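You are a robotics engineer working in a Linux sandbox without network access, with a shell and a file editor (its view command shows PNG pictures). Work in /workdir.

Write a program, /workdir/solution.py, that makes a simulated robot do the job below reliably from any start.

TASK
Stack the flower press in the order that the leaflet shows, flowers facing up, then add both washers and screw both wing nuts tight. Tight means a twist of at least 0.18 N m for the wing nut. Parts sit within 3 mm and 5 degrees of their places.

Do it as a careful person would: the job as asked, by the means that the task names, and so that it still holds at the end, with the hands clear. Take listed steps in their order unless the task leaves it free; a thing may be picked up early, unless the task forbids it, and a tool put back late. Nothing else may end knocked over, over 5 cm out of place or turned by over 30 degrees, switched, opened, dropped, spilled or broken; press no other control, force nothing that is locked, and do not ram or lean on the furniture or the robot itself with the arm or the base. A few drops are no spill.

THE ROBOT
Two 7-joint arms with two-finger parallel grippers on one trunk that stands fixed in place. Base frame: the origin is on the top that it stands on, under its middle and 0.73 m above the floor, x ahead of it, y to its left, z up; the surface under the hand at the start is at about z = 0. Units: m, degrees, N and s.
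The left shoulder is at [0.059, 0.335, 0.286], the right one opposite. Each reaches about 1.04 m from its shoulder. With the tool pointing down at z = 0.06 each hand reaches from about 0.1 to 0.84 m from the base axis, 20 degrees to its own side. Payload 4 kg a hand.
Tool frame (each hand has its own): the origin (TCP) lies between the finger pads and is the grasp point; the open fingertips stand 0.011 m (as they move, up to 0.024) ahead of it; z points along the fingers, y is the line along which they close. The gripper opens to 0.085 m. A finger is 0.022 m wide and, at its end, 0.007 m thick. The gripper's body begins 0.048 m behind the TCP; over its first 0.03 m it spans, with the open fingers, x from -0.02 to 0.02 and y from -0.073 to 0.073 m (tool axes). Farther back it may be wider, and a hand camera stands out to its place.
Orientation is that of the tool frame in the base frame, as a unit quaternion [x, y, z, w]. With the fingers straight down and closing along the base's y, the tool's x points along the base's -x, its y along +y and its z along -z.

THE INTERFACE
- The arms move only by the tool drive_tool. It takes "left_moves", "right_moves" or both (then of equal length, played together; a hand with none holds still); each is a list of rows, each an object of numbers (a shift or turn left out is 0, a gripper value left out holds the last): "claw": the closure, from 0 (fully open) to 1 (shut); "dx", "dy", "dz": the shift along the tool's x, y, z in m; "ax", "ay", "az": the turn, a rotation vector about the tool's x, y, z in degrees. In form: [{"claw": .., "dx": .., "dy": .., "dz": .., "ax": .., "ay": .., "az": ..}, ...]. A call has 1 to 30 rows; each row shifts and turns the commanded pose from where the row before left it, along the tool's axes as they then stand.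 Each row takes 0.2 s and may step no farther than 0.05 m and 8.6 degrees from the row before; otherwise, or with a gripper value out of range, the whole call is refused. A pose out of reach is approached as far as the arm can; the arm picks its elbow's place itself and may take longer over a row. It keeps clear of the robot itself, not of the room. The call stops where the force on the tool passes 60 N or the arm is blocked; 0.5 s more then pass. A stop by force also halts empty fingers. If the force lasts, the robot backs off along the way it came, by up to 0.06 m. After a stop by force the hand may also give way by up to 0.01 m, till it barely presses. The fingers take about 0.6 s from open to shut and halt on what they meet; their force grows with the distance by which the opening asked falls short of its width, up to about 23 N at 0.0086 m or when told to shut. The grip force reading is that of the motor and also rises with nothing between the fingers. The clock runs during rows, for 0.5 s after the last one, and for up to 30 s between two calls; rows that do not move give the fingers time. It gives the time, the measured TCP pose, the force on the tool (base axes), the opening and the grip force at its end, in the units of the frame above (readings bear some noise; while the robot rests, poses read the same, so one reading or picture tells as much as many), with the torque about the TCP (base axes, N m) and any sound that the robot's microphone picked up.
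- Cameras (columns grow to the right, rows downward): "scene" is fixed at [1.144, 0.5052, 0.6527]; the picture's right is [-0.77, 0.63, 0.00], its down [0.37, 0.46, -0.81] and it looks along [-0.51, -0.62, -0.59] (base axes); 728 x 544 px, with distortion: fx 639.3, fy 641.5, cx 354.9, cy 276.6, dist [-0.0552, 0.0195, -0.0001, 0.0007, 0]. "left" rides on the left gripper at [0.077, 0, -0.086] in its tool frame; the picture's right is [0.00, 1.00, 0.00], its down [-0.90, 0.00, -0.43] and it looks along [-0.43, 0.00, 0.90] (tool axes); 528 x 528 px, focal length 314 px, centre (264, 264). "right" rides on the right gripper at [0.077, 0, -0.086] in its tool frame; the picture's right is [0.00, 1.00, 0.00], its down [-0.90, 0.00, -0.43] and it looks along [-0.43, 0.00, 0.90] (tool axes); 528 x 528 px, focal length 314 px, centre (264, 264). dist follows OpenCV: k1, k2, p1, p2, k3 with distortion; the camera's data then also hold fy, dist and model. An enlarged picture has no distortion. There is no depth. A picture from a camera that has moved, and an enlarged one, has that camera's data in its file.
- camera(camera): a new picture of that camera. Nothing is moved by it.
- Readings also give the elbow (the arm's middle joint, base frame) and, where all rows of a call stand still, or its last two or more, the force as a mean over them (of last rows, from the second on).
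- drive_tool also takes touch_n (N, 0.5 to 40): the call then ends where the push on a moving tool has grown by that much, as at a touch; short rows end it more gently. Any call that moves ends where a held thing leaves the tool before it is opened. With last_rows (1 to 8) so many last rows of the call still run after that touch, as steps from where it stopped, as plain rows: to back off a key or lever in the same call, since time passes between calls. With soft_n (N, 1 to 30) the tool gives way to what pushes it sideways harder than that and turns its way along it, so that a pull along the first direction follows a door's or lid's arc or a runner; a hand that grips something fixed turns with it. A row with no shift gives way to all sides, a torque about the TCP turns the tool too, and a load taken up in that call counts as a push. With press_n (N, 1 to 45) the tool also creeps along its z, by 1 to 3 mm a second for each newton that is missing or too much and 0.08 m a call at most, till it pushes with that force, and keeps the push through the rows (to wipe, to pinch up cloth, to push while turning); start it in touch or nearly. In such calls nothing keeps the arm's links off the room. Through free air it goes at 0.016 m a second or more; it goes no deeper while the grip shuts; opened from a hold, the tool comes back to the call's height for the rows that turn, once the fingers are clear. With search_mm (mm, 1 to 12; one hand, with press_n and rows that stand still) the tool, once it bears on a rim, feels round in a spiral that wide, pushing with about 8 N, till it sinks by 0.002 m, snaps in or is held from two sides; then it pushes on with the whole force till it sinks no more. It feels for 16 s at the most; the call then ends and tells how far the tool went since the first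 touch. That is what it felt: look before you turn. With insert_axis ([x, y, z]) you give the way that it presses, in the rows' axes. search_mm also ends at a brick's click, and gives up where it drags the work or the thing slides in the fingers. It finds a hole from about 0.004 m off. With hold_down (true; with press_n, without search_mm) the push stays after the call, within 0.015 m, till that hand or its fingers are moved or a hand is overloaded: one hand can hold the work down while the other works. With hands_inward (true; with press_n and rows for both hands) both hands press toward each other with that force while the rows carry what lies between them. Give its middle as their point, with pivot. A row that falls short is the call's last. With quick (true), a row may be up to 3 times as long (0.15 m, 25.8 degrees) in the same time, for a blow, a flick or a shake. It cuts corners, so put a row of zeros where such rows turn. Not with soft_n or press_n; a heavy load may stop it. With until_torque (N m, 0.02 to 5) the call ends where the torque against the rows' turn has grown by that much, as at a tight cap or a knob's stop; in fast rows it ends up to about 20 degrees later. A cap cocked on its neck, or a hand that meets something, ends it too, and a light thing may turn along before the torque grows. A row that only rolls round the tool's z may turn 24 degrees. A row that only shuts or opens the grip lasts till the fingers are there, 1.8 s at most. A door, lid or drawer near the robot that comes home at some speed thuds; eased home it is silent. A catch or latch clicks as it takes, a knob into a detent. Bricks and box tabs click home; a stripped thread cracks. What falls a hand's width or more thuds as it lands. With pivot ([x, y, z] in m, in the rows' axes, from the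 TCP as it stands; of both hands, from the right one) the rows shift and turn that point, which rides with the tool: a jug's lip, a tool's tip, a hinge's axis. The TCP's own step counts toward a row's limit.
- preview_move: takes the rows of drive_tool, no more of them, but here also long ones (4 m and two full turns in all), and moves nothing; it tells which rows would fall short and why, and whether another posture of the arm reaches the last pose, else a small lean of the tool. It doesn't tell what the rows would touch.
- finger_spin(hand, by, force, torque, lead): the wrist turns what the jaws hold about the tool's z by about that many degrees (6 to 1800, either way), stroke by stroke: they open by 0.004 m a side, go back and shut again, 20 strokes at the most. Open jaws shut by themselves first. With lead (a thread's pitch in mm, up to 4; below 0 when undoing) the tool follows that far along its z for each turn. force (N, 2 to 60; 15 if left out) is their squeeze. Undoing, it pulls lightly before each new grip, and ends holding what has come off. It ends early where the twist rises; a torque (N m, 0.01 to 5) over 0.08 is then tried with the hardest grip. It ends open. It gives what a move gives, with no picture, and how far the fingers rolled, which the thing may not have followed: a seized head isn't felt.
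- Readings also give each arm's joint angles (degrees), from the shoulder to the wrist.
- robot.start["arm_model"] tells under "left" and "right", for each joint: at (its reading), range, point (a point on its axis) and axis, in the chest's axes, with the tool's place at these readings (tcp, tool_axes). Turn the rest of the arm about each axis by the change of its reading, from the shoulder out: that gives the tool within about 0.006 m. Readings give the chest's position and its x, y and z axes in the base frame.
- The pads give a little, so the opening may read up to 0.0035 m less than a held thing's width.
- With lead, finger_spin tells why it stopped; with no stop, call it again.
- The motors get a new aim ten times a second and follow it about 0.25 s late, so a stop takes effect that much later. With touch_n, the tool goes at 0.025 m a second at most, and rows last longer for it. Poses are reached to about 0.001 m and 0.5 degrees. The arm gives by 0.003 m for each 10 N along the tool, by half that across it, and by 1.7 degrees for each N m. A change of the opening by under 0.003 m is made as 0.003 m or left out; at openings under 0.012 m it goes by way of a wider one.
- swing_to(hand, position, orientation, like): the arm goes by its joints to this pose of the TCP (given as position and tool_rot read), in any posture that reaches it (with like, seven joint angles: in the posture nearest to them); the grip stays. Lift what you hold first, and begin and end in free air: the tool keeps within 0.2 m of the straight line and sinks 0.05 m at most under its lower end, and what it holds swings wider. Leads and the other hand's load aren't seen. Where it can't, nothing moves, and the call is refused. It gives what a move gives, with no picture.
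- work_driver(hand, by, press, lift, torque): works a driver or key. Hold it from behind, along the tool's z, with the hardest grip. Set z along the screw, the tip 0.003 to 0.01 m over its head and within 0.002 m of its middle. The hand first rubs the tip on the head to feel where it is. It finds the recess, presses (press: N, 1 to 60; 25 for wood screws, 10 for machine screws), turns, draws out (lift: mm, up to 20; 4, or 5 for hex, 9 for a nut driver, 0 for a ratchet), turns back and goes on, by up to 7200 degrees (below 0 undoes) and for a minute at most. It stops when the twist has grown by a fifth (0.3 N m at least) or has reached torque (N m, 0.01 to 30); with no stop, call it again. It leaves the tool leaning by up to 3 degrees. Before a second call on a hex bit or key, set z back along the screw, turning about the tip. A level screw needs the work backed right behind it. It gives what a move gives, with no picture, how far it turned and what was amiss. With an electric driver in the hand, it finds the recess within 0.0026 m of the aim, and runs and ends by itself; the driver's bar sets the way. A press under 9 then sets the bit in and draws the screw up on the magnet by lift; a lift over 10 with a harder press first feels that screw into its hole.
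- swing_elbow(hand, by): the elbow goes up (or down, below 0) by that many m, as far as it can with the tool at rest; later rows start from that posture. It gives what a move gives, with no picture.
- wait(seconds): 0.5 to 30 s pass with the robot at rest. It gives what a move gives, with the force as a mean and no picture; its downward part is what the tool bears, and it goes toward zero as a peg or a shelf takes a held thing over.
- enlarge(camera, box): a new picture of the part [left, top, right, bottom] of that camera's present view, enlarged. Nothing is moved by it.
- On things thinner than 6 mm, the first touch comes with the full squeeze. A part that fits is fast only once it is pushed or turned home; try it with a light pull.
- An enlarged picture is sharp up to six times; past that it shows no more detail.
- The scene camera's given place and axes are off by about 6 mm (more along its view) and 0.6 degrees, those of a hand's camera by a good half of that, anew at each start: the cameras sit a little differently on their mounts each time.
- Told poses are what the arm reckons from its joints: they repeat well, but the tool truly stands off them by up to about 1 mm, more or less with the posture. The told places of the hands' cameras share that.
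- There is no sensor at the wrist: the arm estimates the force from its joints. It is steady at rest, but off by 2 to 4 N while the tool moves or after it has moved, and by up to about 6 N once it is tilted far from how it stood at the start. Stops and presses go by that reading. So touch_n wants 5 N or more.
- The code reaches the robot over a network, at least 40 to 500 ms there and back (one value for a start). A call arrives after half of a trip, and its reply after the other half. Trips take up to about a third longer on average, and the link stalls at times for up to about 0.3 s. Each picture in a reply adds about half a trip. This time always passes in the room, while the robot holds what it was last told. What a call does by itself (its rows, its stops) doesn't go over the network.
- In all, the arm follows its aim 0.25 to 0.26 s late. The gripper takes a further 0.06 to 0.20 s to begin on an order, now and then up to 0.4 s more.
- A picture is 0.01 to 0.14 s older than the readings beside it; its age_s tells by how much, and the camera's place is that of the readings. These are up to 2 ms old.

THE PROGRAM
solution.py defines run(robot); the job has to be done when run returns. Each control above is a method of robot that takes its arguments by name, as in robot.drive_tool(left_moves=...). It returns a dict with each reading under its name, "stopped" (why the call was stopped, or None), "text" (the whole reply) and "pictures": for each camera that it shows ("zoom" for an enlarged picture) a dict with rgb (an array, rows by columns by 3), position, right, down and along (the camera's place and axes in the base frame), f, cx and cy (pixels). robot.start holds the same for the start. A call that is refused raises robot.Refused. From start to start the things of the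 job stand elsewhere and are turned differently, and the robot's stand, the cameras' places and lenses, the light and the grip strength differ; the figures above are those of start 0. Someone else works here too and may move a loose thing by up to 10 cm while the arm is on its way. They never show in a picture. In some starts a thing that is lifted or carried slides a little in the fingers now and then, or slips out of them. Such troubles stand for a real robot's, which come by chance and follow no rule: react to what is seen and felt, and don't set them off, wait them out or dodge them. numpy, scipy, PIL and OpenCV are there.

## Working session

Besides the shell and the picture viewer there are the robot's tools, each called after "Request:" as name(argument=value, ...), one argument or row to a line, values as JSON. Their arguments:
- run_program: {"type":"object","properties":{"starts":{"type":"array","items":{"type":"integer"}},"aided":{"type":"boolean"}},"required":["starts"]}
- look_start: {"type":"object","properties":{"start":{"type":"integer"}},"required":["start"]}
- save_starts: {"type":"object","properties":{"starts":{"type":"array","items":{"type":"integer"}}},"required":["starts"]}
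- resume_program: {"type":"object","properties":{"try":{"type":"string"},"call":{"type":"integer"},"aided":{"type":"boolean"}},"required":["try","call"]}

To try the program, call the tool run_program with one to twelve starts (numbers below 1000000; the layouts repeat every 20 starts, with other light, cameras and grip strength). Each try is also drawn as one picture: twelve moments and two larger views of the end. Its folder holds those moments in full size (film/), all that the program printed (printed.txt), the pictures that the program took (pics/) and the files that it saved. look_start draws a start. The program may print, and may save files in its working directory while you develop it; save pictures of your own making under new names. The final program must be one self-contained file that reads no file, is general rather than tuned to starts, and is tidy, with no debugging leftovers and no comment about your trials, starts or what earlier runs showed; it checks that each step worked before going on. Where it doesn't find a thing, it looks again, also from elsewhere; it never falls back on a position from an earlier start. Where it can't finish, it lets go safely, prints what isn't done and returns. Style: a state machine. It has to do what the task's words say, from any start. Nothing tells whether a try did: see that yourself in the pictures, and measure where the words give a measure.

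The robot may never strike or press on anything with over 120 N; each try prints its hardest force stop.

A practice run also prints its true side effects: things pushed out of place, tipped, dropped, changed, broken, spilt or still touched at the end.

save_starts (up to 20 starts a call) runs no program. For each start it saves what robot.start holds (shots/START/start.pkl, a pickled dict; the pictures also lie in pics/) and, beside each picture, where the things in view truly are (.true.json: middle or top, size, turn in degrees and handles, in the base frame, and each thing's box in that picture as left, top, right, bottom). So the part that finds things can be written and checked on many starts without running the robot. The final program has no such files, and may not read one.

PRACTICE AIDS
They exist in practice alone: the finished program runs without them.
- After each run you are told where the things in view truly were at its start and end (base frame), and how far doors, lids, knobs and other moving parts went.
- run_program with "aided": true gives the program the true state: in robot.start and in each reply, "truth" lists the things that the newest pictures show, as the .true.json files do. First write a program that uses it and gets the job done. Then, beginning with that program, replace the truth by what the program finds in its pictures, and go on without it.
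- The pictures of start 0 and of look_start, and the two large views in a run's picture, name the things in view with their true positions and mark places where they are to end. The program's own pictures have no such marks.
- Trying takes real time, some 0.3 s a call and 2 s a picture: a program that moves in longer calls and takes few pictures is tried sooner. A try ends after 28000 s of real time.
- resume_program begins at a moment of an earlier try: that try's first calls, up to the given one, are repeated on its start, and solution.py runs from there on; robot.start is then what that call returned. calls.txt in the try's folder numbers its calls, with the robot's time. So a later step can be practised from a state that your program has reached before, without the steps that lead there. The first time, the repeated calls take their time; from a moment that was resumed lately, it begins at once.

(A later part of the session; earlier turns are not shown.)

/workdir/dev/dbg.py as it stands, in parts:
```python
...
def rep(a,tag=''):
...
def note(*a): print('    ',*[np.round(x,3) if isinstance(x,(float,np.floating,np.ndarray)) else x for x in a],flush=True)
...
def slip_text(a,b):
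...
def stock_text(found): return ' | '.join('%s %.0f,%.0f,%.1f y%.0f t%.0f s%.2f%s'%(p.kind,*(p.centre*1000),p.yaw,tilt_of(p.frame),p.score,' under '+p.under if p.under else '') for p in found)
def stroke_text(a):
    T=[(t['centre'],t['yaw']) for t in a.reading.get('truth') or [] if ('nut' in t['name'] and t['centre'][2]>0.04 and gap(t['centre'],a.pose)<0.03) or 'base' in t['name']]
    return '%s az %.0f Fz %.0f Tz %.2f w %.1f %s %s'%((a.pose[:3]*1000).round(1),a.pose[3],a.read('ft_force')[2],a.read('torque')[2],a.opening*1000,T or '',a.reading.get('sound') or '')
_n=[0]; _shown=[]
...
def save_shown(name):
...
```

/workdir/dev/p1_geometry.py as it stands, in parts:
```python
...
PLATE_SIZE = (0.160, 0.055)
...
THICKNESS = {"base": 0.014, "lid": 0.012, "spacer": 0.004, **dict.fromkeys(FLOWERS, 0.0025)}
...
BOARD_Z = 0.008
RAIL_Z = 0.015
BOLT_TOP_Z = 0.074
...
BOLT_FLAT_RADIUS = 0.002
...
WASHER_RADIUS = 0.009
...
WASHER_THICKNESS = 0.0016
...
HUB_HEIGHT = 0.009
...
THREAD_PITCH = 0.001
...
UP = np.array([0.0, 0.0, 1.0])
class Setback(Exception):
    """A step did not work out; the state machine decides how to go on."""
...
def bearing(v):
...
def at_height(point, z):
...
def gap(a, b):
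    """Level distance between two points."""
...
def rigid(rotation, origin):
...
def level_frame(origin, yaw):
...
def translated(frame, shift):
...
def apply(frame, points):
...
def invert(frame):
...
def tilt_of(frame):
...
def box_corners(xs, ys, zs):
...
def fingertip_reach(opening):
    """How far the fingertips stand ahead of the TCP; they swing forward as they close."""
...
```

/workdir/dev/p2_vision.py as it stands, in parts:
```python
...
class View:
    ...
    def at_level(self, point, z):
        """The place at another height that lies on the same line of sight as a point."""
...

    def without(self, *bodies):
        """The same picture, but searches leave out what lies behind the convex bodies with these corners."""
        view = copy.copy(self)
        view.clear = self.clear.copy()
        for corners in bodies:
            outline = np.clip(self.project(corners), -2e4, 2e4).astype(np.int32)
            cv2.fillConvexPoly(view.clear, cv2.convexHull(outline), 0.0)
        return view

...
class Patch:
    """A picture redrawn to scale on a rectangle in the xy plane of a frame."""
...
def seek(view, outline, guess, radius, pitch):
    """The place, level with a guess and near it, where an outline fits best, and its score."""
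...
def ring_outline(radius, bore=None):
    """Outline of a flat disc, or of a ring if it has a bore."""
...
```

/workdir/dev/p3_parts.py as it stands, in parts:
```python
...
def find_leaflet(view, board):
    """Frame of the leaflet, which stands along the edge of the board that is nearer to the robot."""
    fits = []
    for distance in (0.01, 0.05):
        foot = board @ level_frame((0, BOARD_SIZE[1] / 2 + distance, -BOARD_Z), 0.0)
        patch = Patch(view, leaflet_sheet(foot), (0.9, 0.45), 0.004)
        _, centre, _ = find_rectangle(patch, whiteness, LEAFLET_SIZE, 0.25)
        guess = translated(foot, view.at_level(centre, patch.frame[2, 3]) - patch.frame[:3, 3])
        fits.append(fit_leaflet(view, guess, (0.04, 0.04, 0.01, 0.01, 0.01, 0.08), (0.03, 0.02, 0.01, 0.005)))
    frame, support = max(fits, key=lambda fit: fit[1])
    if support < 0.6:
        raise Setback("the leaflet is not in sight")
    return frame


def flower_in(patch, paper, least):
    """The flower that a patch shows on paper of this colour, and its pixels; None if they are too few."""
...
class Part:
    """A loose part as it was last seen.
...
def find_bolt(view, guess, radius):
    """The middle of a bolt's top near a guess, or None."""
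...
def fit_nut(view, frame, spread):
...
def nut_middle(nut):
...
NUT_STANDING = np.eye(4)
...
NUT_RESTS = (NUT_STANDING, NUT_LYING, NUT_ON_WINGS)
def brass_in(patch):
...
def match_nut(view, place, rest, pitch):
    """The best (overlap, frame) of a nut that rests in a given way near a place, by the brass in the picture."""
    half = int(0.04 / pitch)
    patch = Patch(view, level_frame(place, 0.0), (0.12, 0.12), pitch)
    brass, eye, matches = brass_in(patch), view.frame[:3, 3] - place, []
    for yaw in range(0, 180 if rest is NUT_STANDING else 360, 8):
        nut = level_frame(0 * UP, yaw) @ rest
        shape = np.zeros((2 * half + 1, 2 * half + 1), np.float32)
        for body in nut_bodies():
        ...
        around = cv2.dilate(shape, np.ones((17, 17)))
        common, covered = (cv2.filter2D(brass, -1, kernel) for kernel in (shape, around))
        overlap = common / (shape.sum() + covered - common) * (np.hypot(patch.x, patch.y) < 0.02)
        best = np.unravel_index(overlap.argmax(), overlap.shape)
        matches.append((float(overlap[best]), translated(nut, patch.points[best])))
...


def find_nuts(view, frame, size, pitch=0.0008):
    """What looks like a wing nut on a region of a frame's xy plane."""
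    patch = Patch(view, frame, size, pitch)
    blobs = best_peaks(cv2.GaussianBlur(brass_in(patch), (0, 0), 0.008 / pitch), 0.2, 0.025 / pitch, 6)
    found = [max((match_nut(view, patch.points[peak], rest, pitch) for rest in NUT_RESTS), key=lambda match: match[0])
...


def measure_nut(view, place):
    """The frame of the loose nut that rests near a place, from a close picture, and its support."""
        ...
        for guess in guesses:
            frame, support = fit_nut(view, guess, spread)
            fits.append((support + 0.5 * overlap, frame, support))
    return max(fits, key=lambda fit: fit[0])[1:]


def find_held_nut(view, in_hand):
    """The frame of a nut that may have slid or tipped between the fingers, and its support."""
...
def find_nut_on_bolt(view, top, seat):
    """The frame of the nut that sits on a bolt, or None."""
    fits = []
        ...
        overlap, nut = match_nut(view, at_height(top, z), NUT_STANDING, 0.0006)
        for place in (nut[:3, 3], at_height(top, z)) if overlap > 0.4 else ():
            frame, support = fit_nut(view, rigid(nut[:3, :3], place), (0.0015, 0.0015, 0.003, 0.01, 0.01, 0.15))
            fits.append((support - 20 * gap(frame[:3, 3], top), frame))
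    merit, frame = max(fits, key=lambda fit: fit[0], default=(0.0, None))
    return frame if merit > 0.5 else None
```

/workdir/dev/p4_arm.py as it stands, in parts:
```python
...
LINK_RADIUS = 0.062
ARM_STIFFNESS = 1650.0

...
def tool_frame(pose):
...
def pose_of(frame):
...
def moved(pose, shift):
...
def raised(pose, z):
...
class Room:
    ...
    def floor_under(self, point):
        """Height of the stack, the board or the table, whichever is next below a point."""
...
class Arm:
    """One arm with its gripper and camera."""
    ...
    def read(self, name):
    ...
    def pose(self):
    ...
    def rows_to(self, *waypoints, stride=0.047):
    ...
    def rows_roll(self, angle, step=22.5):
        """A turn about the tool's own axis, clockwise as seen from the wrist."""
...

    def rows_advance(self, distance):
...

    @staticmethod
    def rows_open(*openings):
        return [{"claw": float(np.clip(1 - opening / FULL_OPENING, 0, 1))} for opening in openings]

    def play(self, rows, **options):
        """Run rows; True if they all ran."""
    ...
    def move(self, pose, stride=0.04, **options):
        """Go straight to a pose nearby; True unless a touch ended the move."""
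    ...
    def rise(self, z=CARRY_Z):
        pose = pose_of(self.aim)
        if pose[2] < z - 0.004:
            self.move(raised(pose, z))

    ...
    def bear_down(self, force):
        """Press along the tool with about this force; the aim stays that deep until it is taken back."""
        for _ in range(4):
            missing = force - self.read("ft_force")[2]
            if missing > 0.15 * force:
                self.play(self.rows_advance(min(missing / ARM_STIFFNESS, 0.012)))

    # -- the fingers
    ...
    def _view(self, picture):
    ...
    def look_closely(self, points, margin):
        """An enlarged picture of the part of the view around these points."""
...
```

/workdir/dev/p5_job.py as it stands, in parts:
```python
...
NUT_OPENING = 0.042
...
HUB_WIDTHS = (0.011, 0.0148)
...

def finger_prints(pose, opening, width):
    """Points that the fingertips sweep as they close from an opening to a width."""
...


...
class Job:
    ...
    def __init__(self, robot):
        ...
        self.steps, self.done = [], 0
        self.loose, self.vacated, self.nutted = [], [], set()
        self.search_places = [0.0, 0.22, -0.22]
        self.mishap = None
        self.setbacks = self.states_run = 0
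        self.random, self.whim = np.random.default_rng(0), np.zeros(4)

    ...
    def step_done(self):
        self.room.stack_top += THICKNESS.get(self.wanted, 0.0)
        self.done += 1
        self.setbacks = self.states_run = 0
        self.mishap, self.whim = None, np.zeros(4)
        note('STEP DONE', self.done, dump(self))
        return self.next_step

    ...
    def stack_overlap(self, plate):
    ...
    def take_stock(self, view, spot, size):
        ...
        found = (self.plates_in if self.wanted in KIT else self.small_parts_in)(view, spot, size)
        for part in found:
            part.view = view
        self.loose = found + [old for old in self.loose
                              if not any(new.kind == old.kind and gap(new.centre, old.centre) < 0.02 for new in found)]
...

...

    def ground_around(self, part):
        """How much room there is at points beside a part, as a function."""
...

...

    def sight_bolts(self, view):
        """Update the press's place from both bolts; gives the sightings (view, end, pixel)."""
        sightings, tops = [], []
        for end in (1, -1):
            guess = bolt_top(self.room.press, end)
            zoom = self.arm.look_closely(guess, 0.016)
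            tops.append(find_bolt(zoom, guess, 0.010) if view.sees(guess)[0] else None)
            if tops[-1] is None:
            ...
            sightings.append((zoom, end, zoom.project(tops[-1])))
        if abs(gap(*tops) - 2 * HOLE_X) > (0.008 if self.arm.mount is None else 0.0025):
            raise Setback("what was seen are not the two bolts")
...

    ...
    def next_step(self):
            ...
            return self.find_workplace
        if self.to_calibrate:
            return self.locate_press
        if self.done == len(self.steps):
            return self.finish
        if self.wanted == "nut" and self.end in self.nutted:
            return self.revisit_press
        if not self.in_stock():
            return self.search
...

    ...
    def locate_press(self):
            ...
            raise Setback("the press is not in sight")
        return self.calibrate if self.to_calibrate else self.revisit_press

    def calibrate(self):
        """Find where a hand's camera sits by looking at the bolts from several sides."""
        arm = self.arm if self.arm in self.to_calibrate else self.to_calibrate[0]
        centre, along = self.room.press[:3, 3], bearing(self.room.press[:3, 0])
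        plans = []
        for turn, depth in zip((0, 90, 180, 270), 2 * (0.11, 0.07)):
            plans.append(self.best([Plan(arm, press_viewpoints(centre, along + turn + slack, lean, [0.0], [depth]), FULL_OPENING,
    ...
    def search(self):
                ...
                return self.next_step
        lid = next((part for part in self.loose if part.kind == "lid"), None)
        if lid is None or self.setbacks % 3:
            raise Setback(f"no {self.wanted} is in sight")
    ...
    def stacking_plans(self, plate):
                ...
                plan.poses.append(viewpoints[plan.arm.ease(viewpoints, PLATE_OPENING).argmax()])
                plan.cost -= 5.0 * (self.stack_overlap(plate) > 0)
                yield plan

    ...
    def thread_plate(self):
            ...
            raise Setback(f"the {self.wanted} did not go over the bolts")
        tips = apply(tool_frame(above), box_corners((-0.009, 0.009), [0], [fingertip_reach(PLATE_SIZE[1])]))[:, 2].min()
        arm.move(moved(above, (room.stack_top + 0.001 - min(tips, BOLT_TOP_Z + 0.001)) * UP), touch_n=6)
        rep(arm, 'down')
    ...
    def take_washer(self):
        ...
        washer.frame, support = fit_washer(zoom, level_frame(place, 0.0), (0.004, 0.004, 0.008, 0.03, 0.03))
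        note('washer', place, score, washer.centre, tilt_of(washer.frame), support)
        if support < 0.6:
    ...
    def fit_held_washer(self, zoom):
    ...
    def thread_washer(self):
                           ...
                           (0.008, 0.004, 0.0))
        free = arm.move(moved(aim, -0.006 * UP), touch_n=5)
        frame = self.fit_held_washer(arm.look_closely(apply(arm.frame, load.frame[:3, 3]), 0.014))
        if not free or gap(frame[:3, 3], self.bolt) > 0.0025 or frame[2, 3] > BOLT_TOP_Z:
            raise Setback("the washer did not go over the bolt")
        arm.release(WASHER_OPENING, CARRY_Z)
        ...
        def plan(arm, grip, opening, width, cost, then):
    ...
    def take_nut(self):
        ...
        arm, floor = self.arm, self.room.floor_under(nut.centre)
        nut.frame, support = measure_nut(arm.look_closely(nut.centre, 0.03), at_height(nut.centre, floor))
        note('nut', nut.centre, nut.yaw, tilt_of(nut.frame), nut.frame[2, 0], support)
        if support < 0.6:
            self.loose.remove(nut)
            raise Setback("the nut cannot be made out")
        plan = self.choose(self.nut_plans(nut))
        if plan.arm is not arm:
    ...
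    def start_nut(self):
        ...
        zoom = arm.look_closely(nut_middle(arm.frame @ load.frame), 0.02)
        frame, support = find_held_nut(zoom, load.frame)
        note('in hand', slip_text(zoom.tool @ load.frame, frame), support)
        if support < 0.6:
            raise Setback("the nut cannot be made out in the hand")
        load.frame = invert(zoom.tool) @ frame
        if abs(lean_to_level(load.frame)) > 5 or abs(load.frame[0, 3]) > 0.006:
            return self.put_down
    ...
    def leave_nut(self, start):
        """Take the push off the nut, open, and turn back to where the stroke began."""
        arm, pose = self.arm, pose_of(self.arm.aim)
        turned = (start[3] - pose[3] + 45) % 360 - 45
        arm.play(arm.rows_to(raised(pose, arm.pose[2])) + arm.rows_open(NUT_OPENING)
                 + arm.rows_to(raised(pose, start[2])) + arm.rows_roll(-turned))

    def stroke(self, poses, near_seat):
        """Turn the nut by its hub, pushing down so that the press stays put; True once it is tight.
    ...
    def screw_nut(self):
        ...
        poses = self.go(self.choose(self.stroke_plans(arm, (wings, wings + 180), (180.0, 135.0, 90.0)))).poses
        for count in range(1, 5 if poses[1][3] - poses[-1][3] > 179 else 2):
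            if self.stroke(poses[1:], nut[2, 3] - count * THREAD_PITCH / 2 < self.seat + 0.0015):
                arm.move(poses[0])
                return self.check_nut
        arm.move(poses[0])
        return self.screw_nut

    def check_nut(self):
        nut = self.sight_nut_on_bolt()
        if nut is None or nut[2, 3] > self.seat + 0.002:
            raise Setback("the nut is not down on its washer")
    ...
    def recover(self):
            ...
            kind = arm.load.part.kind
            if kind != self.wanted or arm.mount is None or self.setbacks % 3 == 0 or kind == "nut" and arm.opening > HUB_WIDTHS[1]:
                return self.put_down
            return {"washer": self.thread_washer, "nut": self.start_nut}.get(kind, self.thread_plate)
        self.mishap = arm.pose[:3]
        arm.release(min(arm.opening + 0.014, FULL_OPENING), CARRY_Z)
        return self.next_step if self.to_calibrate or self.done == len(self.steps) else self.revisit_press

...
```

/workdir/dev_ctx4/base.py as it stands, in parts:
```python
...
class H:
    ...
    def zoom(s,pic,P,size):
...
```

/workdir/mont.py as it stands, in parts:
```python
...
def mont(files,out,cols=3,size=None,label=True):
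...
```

View /workdir/v/a.png

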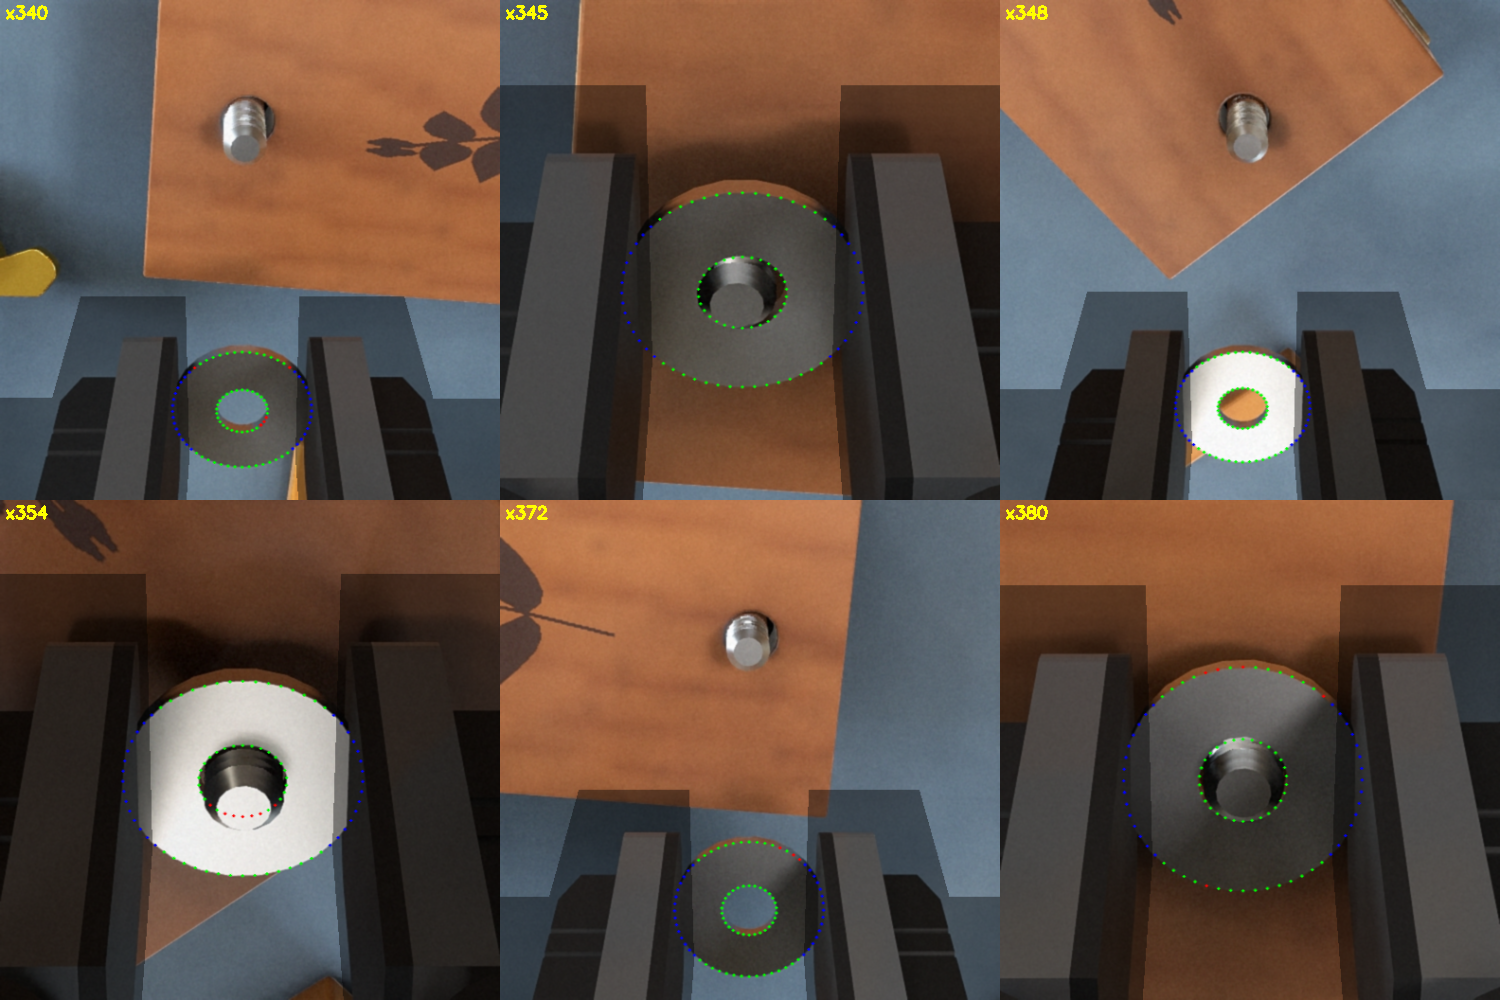

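```bash
cd /workdir && cp -r dev dev_ctx5 && python - <<'E'
import re
def sub(f,a,b,n=1):
    s=open(f).read(); assert s.count(a)>=1,(f,a); assert n==0 or s.count(a)==n,(f,a,s.count(a)); open(f,'w').write(s.replace(a,b))
p2,p3,p4,p5=['dev/p2_vision.py','dev/p3_parts.py','dev/p4_arm.py','dev/p5_job.py']
sub(p2,'''    def without(self, *bodies):''','''    def settle(self, frame, z, tolerance):
        """One picture tells little of distance: a fitted frame that is near an expected height is put at it."""
        return rigid(frame[:3, :3], self.at_level(frame[:3, 3], z)) if abs(frame[2, 3] - z) < tolerance else frame

    def without(self, *bodies):''')
sub(p3,'''    brass, eye, matches = brass_in(patch), view.frame[:3, 3] - place, []
''','''    brass, eye, matches = brass_in(patch), view.frame[:3, 3] - place, []
    glare = np.float32(patch.rgb[..., :2].min(-1) > 225) * patch.seen * (1 - brass)
''')
sub(p3,'''        overlap = common / (shape.sum() + covered - common) * (np.hypot(patch.x, patch.y) < 0.02)
''','''        shining = np.minimum(cv2.filter2D(glare, -1, shape), 1.5 * common)
        overlap = (common + shining) / (shape.sum() + covered - common) * (np.hypot(patch.x, patch.y) < 0.02)
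''')
sub(p3,'''by the brass in the picture."""''','''by brass and its glare."""''')
sub(p3,'''0.008 / pitch), 0.2, 0.025 / pitch, 6)''','''0.008 / pitch), 0.1, 0.025 / pitch, 6)''')
sub(p3,'''            frame, support = fit_nut(view, guess, spread)
            fits.append''','''            frame, support = fit_nut(view, guess, spread)
            frame = view.settle(frame, nut[2, 3], 0.004 if rest is NUT_STANDING else 0.0)
            fits.append''')
sub(p4,'''ARM_STIFFNESS = 1650.0''','''ARM_STIFFNESS = np.array([5000.0, 5000.0, 1650.0])''')
sub(p4,'''        """Press along the tool with about this force; the aim stays that deep until it is taken back."""
        for _ in range(4):
            missing = force - self.read("ft_force")[2]
            if missing > 0.15 * force:
                self.play(self.rows_advance(min(missing / ARM_STIFFNESS, 0.012)))
''','''        """Press straight down with about this force and give way sideways, until rows_relax ends it."""
        for _ in range(6):
            excess = self.read("ft_force") - force * UP
            if np.abs(excess).max() < 4.0:
                break
            self.play(self.rows_to(moved(pose_of(self.aim), np.clip(excess / ARM_STIFFNESS, -0.007, 0.007))))
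            note('bear', (self.aim - self.frame)[:3, 3] * 1000, self.read("ft_force"))
''')
sub(p4,'''    @staticmethod
    def rows_open(''','''    def rows_relax(self):
        """Take any push off the tool."""
        return self.rows_to(np.array([*self.pose[:3], *pose_of(self.aim)[3:]]))

    @staticmethod
    def rows_open(''')
sub(p4,'''        pose = pose_of(self.aim)
        rows = self.rows_to(raised(pose, self.pose[2])) if self.pose[2] > pose[2] + 0.002 else []
        self.play(rows + self.rows_open(opening))''','''        rows = self.rows_relax() if self.pose[2] > self.aim[2, 3] + 0.002 else []
        self.play(rows + self.rows_open(opening))''')
sub(p5,'''        arm, pose = self.arm, pose_of(self.arm.aim)
        turned = (start[3] - pose[3] + 45) % 360 - 45
        arm.play(arm.rows_to(raised(pose, arm.pose[2])) + arm.rows_open(NUT_OPENING)
                 + arm.rows_to(raised(pose, start[2])) + arm.rows_roll(-turned))''','''        arm = self.arm
        turned = (start[3] - pose_of(arm.aim)[3] + 45) % 360 - 45
        rows = arm.rows_relax() + arm.rows_open(NUT_OPENING)
        arm.play(rows + arm.rows_to(raised(pose_of(arm.aim), start[2])) + arm.rows_roll(-turned))''')
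sub(p5,'''        sightings, tops = [], []
''','''        sightings, tops, radius = [], [], 0.02 if self.arm.mount is None else 0.01
''')
sub(p5,'''            zoom = self.arm.look_closely(guess, 0.016)
            tops.append(find_bolt(zoom, guess, 0.010) if''','''            zoom = self.arm.look_closely(guess, radius + 0.006)
            tops.append(find_bolt(zoom, guess, radius) if''')
sub(p5,'''(0.008 if self.arm.mount is None else 0.0025)''','''(0.01 if self.arm.mount is None else 0.0025)''')
# doubt about the press
sub(p5,'''        self.mishap = None
        self.setbacks = self.states_run = 0
''','''        self.mishap, self.press_in_doubt = None, False
        self.setbacks = self.states_run = 0
''')
sub(p5,'''        self.room.stack_top += THICKNESS.get(self.wanted, 0.0)
''','''        self.room.stack_top += THICKNESS.get(self.wanted, 0.0)
        self.press_in_doubt = self.wanted == "nut"
''')
sub(p5,'''        if self.to_calibrate:
            return self.locate_press
        if self.done == len(self.steps):
            return self.finish
''','''        if self.done == len(self.steps):
            return self.finish
        if self.to_calibrate or self.press_in_doubt:
            return self.locate_press
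''')
sub(p5,'''        return self.calibrate if self.to_calibrate else self.revisit_press
''','''        self.press_in_doubt = False
        return self.calibrate if self.to_calibrate else self.revisit_press if self.setbacks else self.next_step
''')
sub(p5,'''kind == "nut" and arm.opening > HUB_WIDTHS[1]:
                return self.put_down''','''kind == "nut" and arm.opening > HUB_WIDTHS[1]:
                self.press_in_doubt = True
                return self.put_down''')
sub(p5,'''        return self.next_step if self.to_calibrate or self.done == len(self.steps) else self.revisit_press''',
'''        if self.to_calibrate or self.press_in_doubt or self.done == len(self.steps):
            return self.next_step
        return self.revisit_press''')
sub(p5,'''                plan.cost -= 5.0 * (self.stack_overlap(plate) > 0)
''','''                plan.cost += 0.5 * max(1.7 - plate.score, 0.0) - 5.0 * (self.stack_overlap(plate) > 0)
''')
# washers
sub(p5,'''        note('washer', place,''','''        for support_z in (RAIL_Z, self.room.floor_under(washer.centre)):
            washer.frame = zoom.settle(washer.frame, support_z + WASHER_THICKNESS, 0.003)
        note('washer', place,''')
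sub(p5,'''        frame, support = max(fits, key=lambda fit: fit[1])
        note('in hand', slip_text(zoom.tool @ load.frame, frame), support)
        if support < 0.6:
            raise Setback("the washer cannot be made out in the hand")
        load.frame = invert(zoom.tool) @ frame
        return frame
''','''        return self.update_load(zoom, *max(fits, key=lambda fit: fit[1]))
''')
sub(p5,'''    def sight_bolts(self, view):''','''    def update_load(self, zoom, frame, support):
        """Note how a small part sits in the hand. Its height there is taken as known until something goes amiss."""
        load = self.arm.load
        note('in hand', slip_text(zoom.tool @ load.frame, frame), support)
        if support < 0.6:
            raise Setback(f"the {load.part.kind} cannot be made out in the hand")
        frame = zoom.settle(frame, (zoom.tool @ load.frame)[2, 3], 0.0 if self.setbacks % 2 else 0.002)
        load.frame = invert(zoom.tool) @ frame
        return frame

    def sight_bolts(self, view):''')
sub(p5,'''        frame, support = find_held_nut(zoom, load.frame)
        note('in hand', slip_text(zoom.tool @ load.frame, frame), support)
        if support < 0.6:
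            raise Setback("the nut cannot be made out in the hand")
        load.frame = invert(zoom.tool) @ frame
''','''        self.update_load(zoom, *find_held_nut(zoom, load.frame))
''')
sub(p5,'''        free = arm.move(moved(aim, -0.006 * UP), touch_n=5)
        frame = self.fit_held_washer(arm.look_closely(apply(arm.frame, load.frame[:3, 3]), 0.014))
        if not free or gap(frame[:3, 3], self.bolt) > 0.0025 or frame[2, 3] > BOLT_TOP_Z:
''','''        depth = np.clip(lowest_fingertip(arm.pose, 2 * WASHER_RADIUS) - self.room.stack_top - 0.0005, 0.006, 0.009)
        arm.move(moved(aim, -depth * UP), touch_n=5)
        rep(arm, 'entered')
        frame = self.fit_held_washer(arm.look_closely(apply(arm.frame, load.frame[:3, 3]), 0.014))
        if gap(frame[:3, 3], self.bolt) > 0.0025 or frame[2, 3] > BOLT_TOP_Z - 0.0005:
''')
sub(p5,'''        tips = apply(tool_frame(above), box_corners((-0.009, 0.009), [0], [fingertip_reach(PLATE_SIZE[1])]))[:, 2].min()
''','''        tips = lowest_fingertip(above, PLATE_SIZE[1])
''')
sub(p5,'''def finger_prints(''','''def lowest_fingertip(pose, width):
    return apply(tool_frame(pose), box_corners((-0.009, 0.009), [0], [fingertip_reach(width)]))[:, 2].min()


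def finger_prints(''')
sub(p5,'''        for count in range(1, 5 if poses[1][3] - poses[-1][3] > 179 else 2):
            if self.stroke(poses[1:], nut[2, 3] - count * THREAD_PITCH / 2 < self.seat + 0.0015):
                arm.move(poses[0])
                return self.check_nut
        arm.move(poses[0])
        return self.screw_nut
''','''        free_strokes = int((nut[2, 3] - self.seat - 0.001) / (THREAD_PITCH / 2))
        for _ in range(np.clip(free_strokes, 1, 4) if poses[1][3] - poses[-1][3] > 179 else 1):
            tight = self.stroke(poses[1:], free_strokes < 1)
        arm.move(poses[0])
        return self.check_nut if tight else self.screw_nut
''')
sub('dev/dbg.py','''az %.0f Fz %.0f Tz''','''az %.0f F %s Tz''')
sub('dev/dbg.py','''a.read('ft_force')[2],a.read('torque')''','''a.read('ft_force'),a.read('torque')''')
E
cat > /tmp/n.py <<'E'
exec(open('dev/lib.py').read())
st,arms,room,lens,act=pickle.load(open('runs/022_start1/job341.pkl','rb'))
P='runs/022_start1/pics/'
def hv(name,opening,arm):
    a=Arm.__new__(Arm); a.__dict__.update(arm); a.reading={a.side+'_gripper_width':opening}
    return a._view(load(P+name+'.png'))
for n,k,o,spot in (('386_right',1,.085,(.392,.203)),('388_right',1,.042,(.43,.1)),('402_right',1,.042,(.43,.1)),('562_right',1,.085,(.7,-.1)),('578_right',1,.042,(.57,-.12)),('623_left',0,.028,(.543,-.095)),('625_left',0,.085,(.543,-.095)),('630_right',1,.028,(.543,-.095)),('634_left',0,.028,(.543,-.095)),('638_left',0,.028,(.543,-.095))):
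    v=hv(n,o,arms[k]); print(n,stock_text(find_nuts(v,level_frame((*spot,BOARD_Z),0),(.5,.5))))
ims=[]
for n,k,top in (('421',1,(.5016,.0993)),('437',1,(.5013,.0993)),('464',1,(.5014,.0997)),('520',1,(.502,.1)),('544',1,(.503,.102)),('549',0,(.503,.102)),('559',0,(.502,.107))):
    v=hv(n+'_zoom',.042,arms[k]); top=at_height(top,BOLT_TOP_Z); seat=0.0656
    for z in np.linspace(seat, BOLT_TOP_Z - 0.002, 3):
        overlap, nut = match_nut(v, at_height(top, z), NUT_STANDING, 0.0006)
        o=[]
        for place in (nut[:3, 3], at_height(top, z)):
            frame, support = fit_nut(v, rigid(nut[:3, :3], place), (0.0015, 0.0015, 0.003, 0.01, 0.01, 0.15))
            o.append('%s t%.1f s%.2f'%((frame[:3,3]*1000).round(1),tilt_of(frame),support))
            if z==seat and len(o)==1: save_shown('/tmp/x%s.png'%n); ims.append('/tmp/x%s.png'%n)
        print(n,round(z,4),'ov %.2f'%overlap,(nut[:3,3]*1000).round(1),*o)
mont(ims,'v/a.png',4,400)
E
python /tmp/n.py
```

```text
386_right nut 431,100,14.7 y90 t90 s0.68
388_right nut 432,100,15.2 y90 t119 s0.75 | nut 432,101,15.2 y82 t119 s0.71
402_right nut 406,96,17.0 y8 t0 s0.49
562_right nut 579,-115,15.2 y114 t119 s0.67 | nut 742,-350,17.0 y64 t0 s0.53
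578_right nut 563,-126,17.0 y40 t0 s0.49
623_left 
625_left nut 543,-93,17.0 y48 t0 s0.49
630_right nut 544,-95,17.0 y176 t0 s0.51
634_left 
638_left nut 542,-93,17.0 y176 t0 s0.51
421 0.0656 ov 0.81 [501.6  95.1  65.6] [501.3  98.7  70.5] t0.3 s0.89 [501.3  98.7  70.6] t0.3 s0.91
421 0.0688 ov 0.80 [501.   97.5  68.8] [501.3  98.7  70.6] t0.4 s0.90 [501.3  98.7  70.6] t0.4 s0.91
421 0.072 ov 0.76 [501.   99.3  72. ] [501.3  98.7  70.6] t0.4 s0.90 [501.3  98.7  70.6] t0.4 s0.90
437 0.0656 ov 0.67 [501.9  96.9  65.6] [501.5  99.   68.6] t0.9 s0.90 [501.5  99.1  68.6] t0.9 s0.90
437 0.0688 ov 0.65 [501.9  99.3  68.8] [501.5  99.1  68.7] t0.9 s0.90 [501.5  99.1  68.6] t0.9 s0.90
437 0.072 ov 0.61 [501.9 100.5  72. ] [501.5  99.1  68.6] t0.9 s0.90 [501.5  99.   68.6] t0.9 s0.90
464 0.0656 ov 0.64 [502.6  99.7  65.6] [502.2 100.1  66.9] t1.1 s0.83 [502.2 100.2  67. ] t1.1 s0.82
464 0.0688 ov 0.63 [501.4 101.5  68.8] [502.2 100.2  67. ] t1.1 s0.82 [502.2 100.1  66.9] t1.1 s0.82
464 0.072 ov 0.61 [500.8 103.3  72. ] [502.2 100.3  67.1] t1.2 s0.82 [503.6  97.   68.6] t0.8 s0.39
520 0.0656 ov 0.65 [502.6 103.   65.6] [502.8 102.4  66. ] t1.1 s0.80 [502.9 102.4  65.9] t1.1 s0.80
520 0.0688 ov 0.65 [501.4 104.2  68.8] [502.8 102.5  66.1] t1.1 s0.80 [503.9 101.5  71. ] t0.2 s0.35
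520 0.072 ov 0.64 [499.6 106.   72. ] [502.7 102.5  66.2] t1.3 s0.80 [503.1 102.4  73.4] t0.3 s0.35
544 0.0656 ov 0.67 [502.4 106.8  65.6] [501.8 106.9  67. ] t1.4 s0.71 [502.6 103.1  68.9] t0.6 s0.26
544 0.0688 ov 0.65 [500.  107.4  68.8] [503.  106.5  58.4] t0.4 s0.43 [502.4 103.5  69.8] t0.5 s0.21
544 0.072 ov 0.64 [497.6 108.6  72. ] [499.4 107.8  66.5] t1.0 s0.38 [504.1 102.4  67.7] t0.6 s0.17
549 0.0656 ov 0.64 [501.8 108.   65.6] [501.7 106.9  65. ] t1.7 s0.82 [503.4 103.1  64.8] t0.5 s0.17
549 0.0688 ov 0.62 [503.6 109.2  68.8] [501.7 106.8  64.9] t1.8 s0.83 [505.1 104.8  73.7] t0.7 s0.16
549 0.072 ov 0.58 [504.8 110.4  72. ] [501.7 106.8  64.8] t1.9 s0.81 [502.1 103.1  72.3] t0.1 s0.17
559 0.0656 ov 0.67 [500.8 108.2  65.6] [501.3 107.6  66. ] t0.7 s0.86 [501.3 107.6  66. ] t0.7 s0.86
559 0.0688 ov 0.64 [503.2 107.   68.8] [501.3 107.6  66. ] t0.7 s0.86 [501.3 107.6  66. ] t0.7 s0.86
559 0.072 ov 0.61 [505.  106.4  72. ] [501.3 107.5  66.1] t1.1 s0.86 [501.3 107.6  66. ] t0.7 s0.85
```

View /workdir/v/a.png

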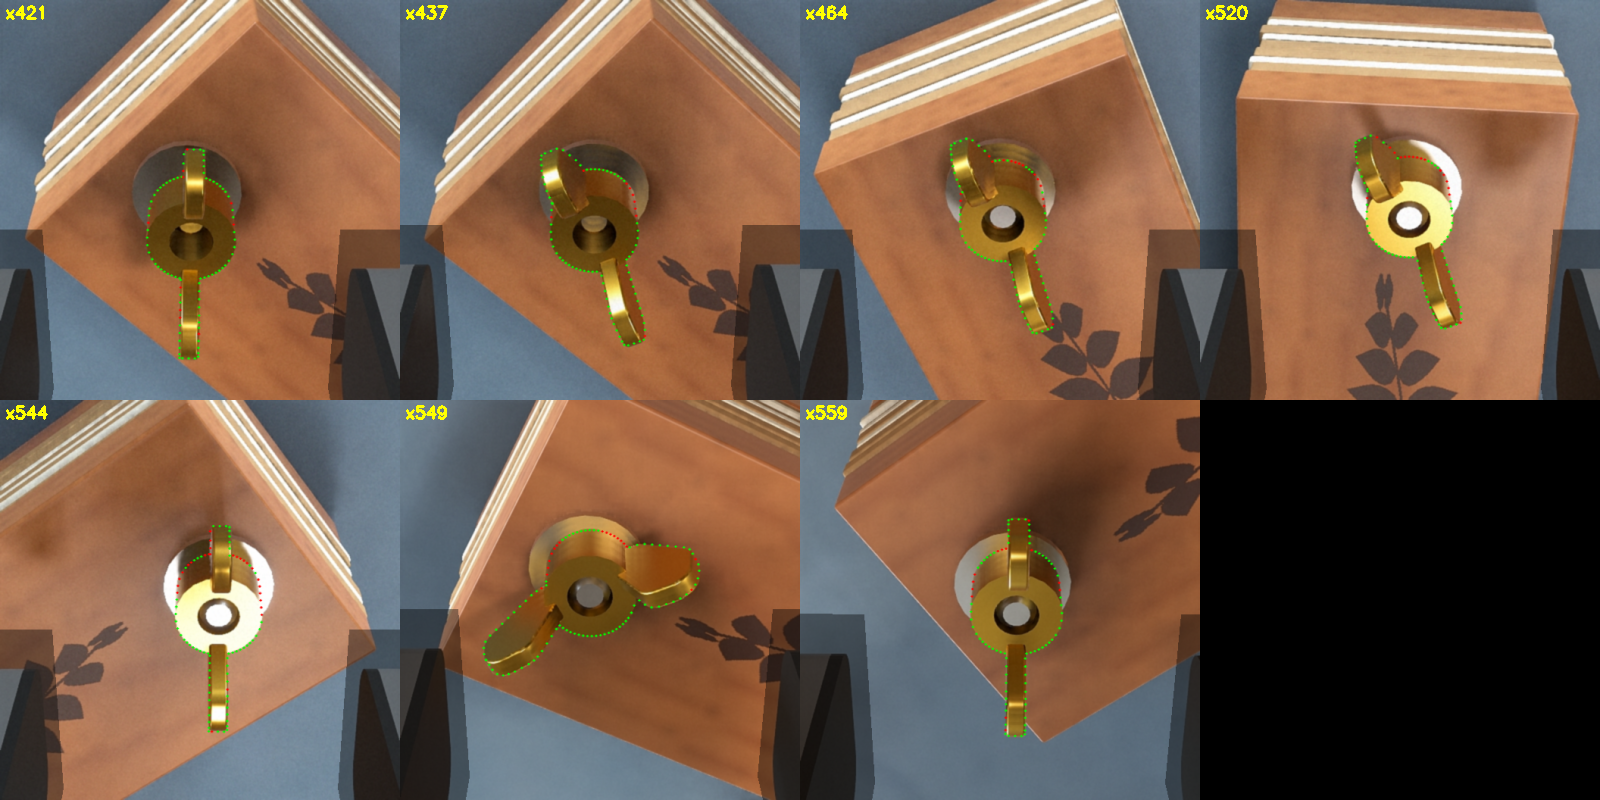

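```bash
cd /workdir && cat > /tmp/n2.py <<'E'
exec(open('/tmp/n.py').read().split("for n,k,o,spot")[0])
for n,k,top,true in (('421',1,(.5016,.0993),6.24),('437',1,(.5013,.0993),4.3),('464',1,(.5014,.0997),2.36),('520',1,(.502,.1),.42),('544',1,(.503,.102),0),('549',0,(.503,.102),0),('559',0,(.502,.107),0)):
    v=hv(n+'_zoom',.042,arms[k]); top=at_height(top,BOLT_TOP_Z); seat=0.0656
    nut=find_nut_on_bolt(v,top,seat)
    flat,sc=seek(v,ring_outline(BOLT_FLAT_RADIUS),at_height(nut[:3,3],BOLT_TOP_Z),0.002,0.0001)
    eye=v.frame[:3,3]; mid=nut_middle(nut); ray=mid-eye
    t=((flat-eye)[:2]@ray[:2])/(ray[:2]@ray[:2]); p=eye+t*ray
    print(n,true,'scale %.1f'%((nut[2,3]-seat)*1000),'flat',(flat*1000).round(1),'%.2f'%sc,'parallax %.1f'%((p[2]-HUB_HEIGHT-seat)*1000),'miss %.2f'%(gap(p,flat)*1000))
ims=[]
for n,k in (('623_left',0),('630_right',1),('578_right',1),('402_right',1)):
    v=hv(n,.028,arms[k]); spot={'578_right':(.563,-.126),'402_right':(.406,.096)}.get(n,(.543,-.094))
    p=Patch(v,level_frame((*spot,BOARD_Z),0),(.06,.06),.0008); b=brass_in(p)
    print(n,cv2.GaussianBlur(b,(0,0),10).max(),match_nut(v,np.array([*spot,BOARD_Z]),NUT_STANDING,.0008)[0])
    ims+=[cv2.resize(x,None,fx=5,fy=5,interpolation=0) for x in (bgr(p.rgb),bgr(np.dstack([b*255,b*255,255.*(p.rgb[..., :2].min(-1) > 225)])))]
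mont(ims,'v/a.png',4)
E
python /tmp/n2.py
```

```text
421 6.24 scale 5.0 flat [501.3  99.   74. ] 0.40 parallax 5.5 miss 0.03
437 4.3 scale 3.1 flat [501.6  99.3  74. ] 0.62 parallax 3.5 miss 0.03
464 2.36 scale 1.3 flat [502.2 100.4  74. ] 0.96 parallax 1.8 miss 0.04
520 0.42 scale 0.3 flat [503.  102.4  74. ] 0.94 parallax 0.2 miss 0.08
544 0 scale 1.4 flat [502.5 106.4  74. ] 0.90 parallax 0.2 miss 0.01
549 0 scale -0.7 flat [501.8 107.2  74. ] 0.80 parallax -0.3 miss 0.01
559 0 scale 0.5 flat [501.  107.8  74. ] 0.97 parallax -0.1 miss 0.01
623_left 0.09199814 0.43998682498931885
630_right 0.29784715 0.5131365656852722
578_right 0.27294445 0.49264228343963623
402_right 0.2898642 0.49147775769233704
```

View /workdir/v/a.png

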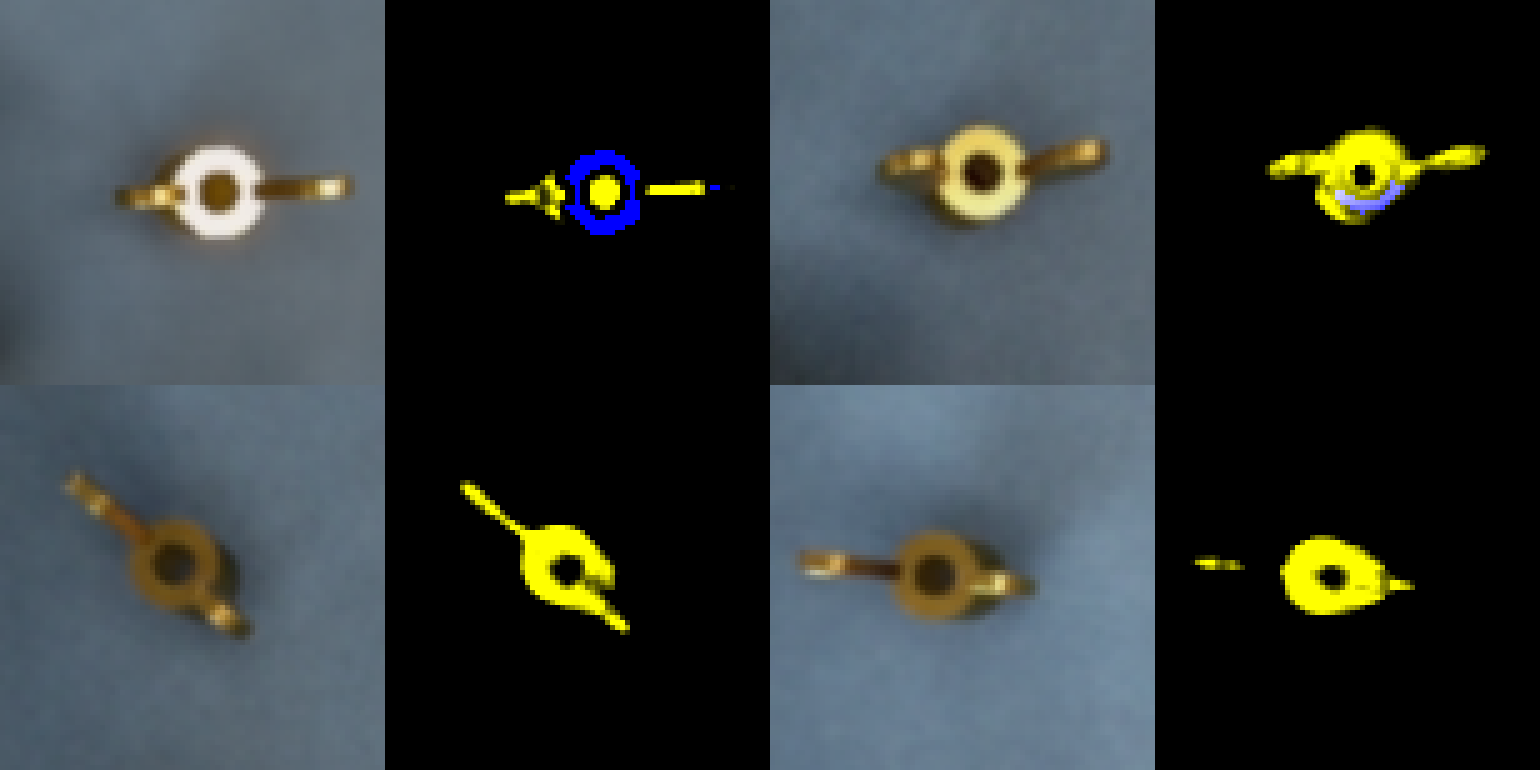

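```bash
cd /workdir && cat > dev/ed.py <<'E'
def sub(f,a,b,n=1):
    s=open(f).read(); assert s.count(a)>=1,(f,a); assert n==0 or s.count(a)==n,(f,a,s.count(a)); open(f,'w').write(s.replace(a,b))
p1,p2,p3,p4,p5=['dev/p1_geometry.py','dev/p2_vision.py','dev/p3_parts.py','dev/p4_arm.py','dev/p5_job.py']
E
python - <<'E'
exec(open('dev/ed.py').read())
sub(p3,'''0.008 / pitch), 0.1, 0.025 / pitch, 6)
    found = [max((match_nut(view, patch.points[peak], rest, pitch) for rest in NUT_RESTS), key=lambda match: match[0])
             for peak in blobs]
    return [Part("nut", nut, overlap) for overlap, nut in found if overlap > 0.4]
''','''0.008 / pitch), 0.06, 0.03 / pitch, 6)
    nuts = []
    for peak in blobs:
        overlap, nut = max((match_nut(view, patch.points[peak], rest, pitch) for rest in NUT_RESTS), key=lambda match: match[0])
        if overlap > 0.3 and all(gap(nut_middle(nut), other.centre) > 0.012 for other in nuts):
            nuts.append(Part("nut", nut, overlap))
    return nuts
''')
sub(p3,'''    """The frame of the nut that sits on a bolt, or None."""''','''    """The frame of the nut that sits on a bolt, or None. The bolt's top, seen in its bore, tells how high it sits."""''')
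sub(p3,'''if overlap > 0.4 else ():''','''if overlap > 0.3 else ():''')
sub(p3,'''            fits.append((support - 20 * gap(frame[:3, 3], top), frame))
    merit, frame = max(fits, key=lambda fit: fit[0], default=(0.0, None))
    return frame if merit > 0.5 else None
''','''            fits.append((support - 10 * gap(frame[:3, 3], top), frame))
    merit, frame = max(fits, key=lambda fit: fit[0], default=(0.0, None))
    if merit < 0.5 or frame[2, 3] < seat - 0.004:
        return None
    flat, score = seek(view, ring_outline(BOLT_FLAT_RADIUS), at_height(frame[:3, 3], BOLT_TOP_Z), 0.002, 0.0001)
    sight = nut_middle(frame) - view.frame[:3, 3]
    if score > 0.55 and gap(sight, 0 * UP) > 0.02:
        frame = translated(frame, sight * ((flat - nut_middle(frame))[:2] @ sight[:2]) / (sight[:2] @ sight[:2]))
    return frame
''')
sub(p5,'''(nut[2, 3] - self.seat - 0.001) /''','''(nut[2, 3] - self.seat - 0.0007) /''')
sub(p5,'''nut[2, 3] > self.seat + 0.002:''','''nut[2, 3] > self.seat + 0.0015:''')
sub(p5,'''        self.loose, self.vacated, self.nutted = [], [], set()
''','''        self.loose, self.false_leads, self.vacated, self.nutted = [], [], [], set()
''')
sub(p5,'''        for part in found:
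            part.view = view
''','''        found = [part for part in found if all(gap(part.centre, lead) > 0.02 for lead in self.false_leads)]
        for part in found:
            part.view = view
''')
sub(p5,'''    def ground_around(self, part):''','''    def dismiss(self, part):
        """What did not stand a close look is passed over until a search finds nothing else."""
        self.loose.remove(part)
        self.false_leads.append(part.centre)
        return self.next_step

    def ground_around(self, part):''')
sub(p5,'''        lid = next((part for part in self.loose if part.kind == "lid"), None)
''','''        self.false_leads.clear()
        lid = next((part for part in self.loose if part.kind == "lid"), None)
''')
sub(p5,'''        if support < 0.6:
            self.loose.remove(washer)
            return self.next_step
''','''        if support < 0.6:
            return self.dismiss(washer)
''')
sub(p5,'''        nut.frame, support = measure_nut(arm.look_closely(nut.centre, 0.03), at_height(nut.centre, floor))
        note('nut', nut.centre, nut.yaw, tilt_of(nut.frame), nut.frame[2, 0], support)
        if support < 0.6:
            self.loose.remove(nut)
            raise Setback("the nut cannot be made out")
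''','''        frame, support = measure_nut(arm.look_closely(nut.centre, 0.03), at_height(nut.centre, floor))
        note('nut', nut_middle(frame), bearing(frame[:3, 0]), tilt_of(frame), frame[2, 0], support)
        if support < 0.6:
            return self.dismiss(nut)
        nut.frame = frame
''')
sub(p5,'''        self.mishap, self.whim = None, np.zeros(4)
''','''        self.mishap, self.false_leads, self.whim = None, [], np.zeros(4)
''')
E
python /tmp/n.py | head -10; ./build.sh dev/dbg.py
```

```text
386_right nut 431,100,14.7 y90 t90 s0.68
388_right nut 432,100,15.2 y90 t119 s0.75
402_right nut 406,96,17.0 y8 t0 s0.49
562_right nut 579,-115,15.2 y114 t119 s0.67 | nut 742,-350,17.0 y64 t0 s0.53
578_right nut 563,-126,17.0 y40 t0 s0.49 | nut 616,-202,17.0 y40 t0 s0.31
623_left nut 543,-94,17.0 y0 t0 s0.44
625_left nut 543,-93,17.0 y48 t0 s0.49
630_right nut 544,-95,17.0 y176 t0 s0.51
634_left nut 542,-94,17.0 y176 t0 s0.43
638_left nut 542,-93,17.0 y176 t0 s0.51
```

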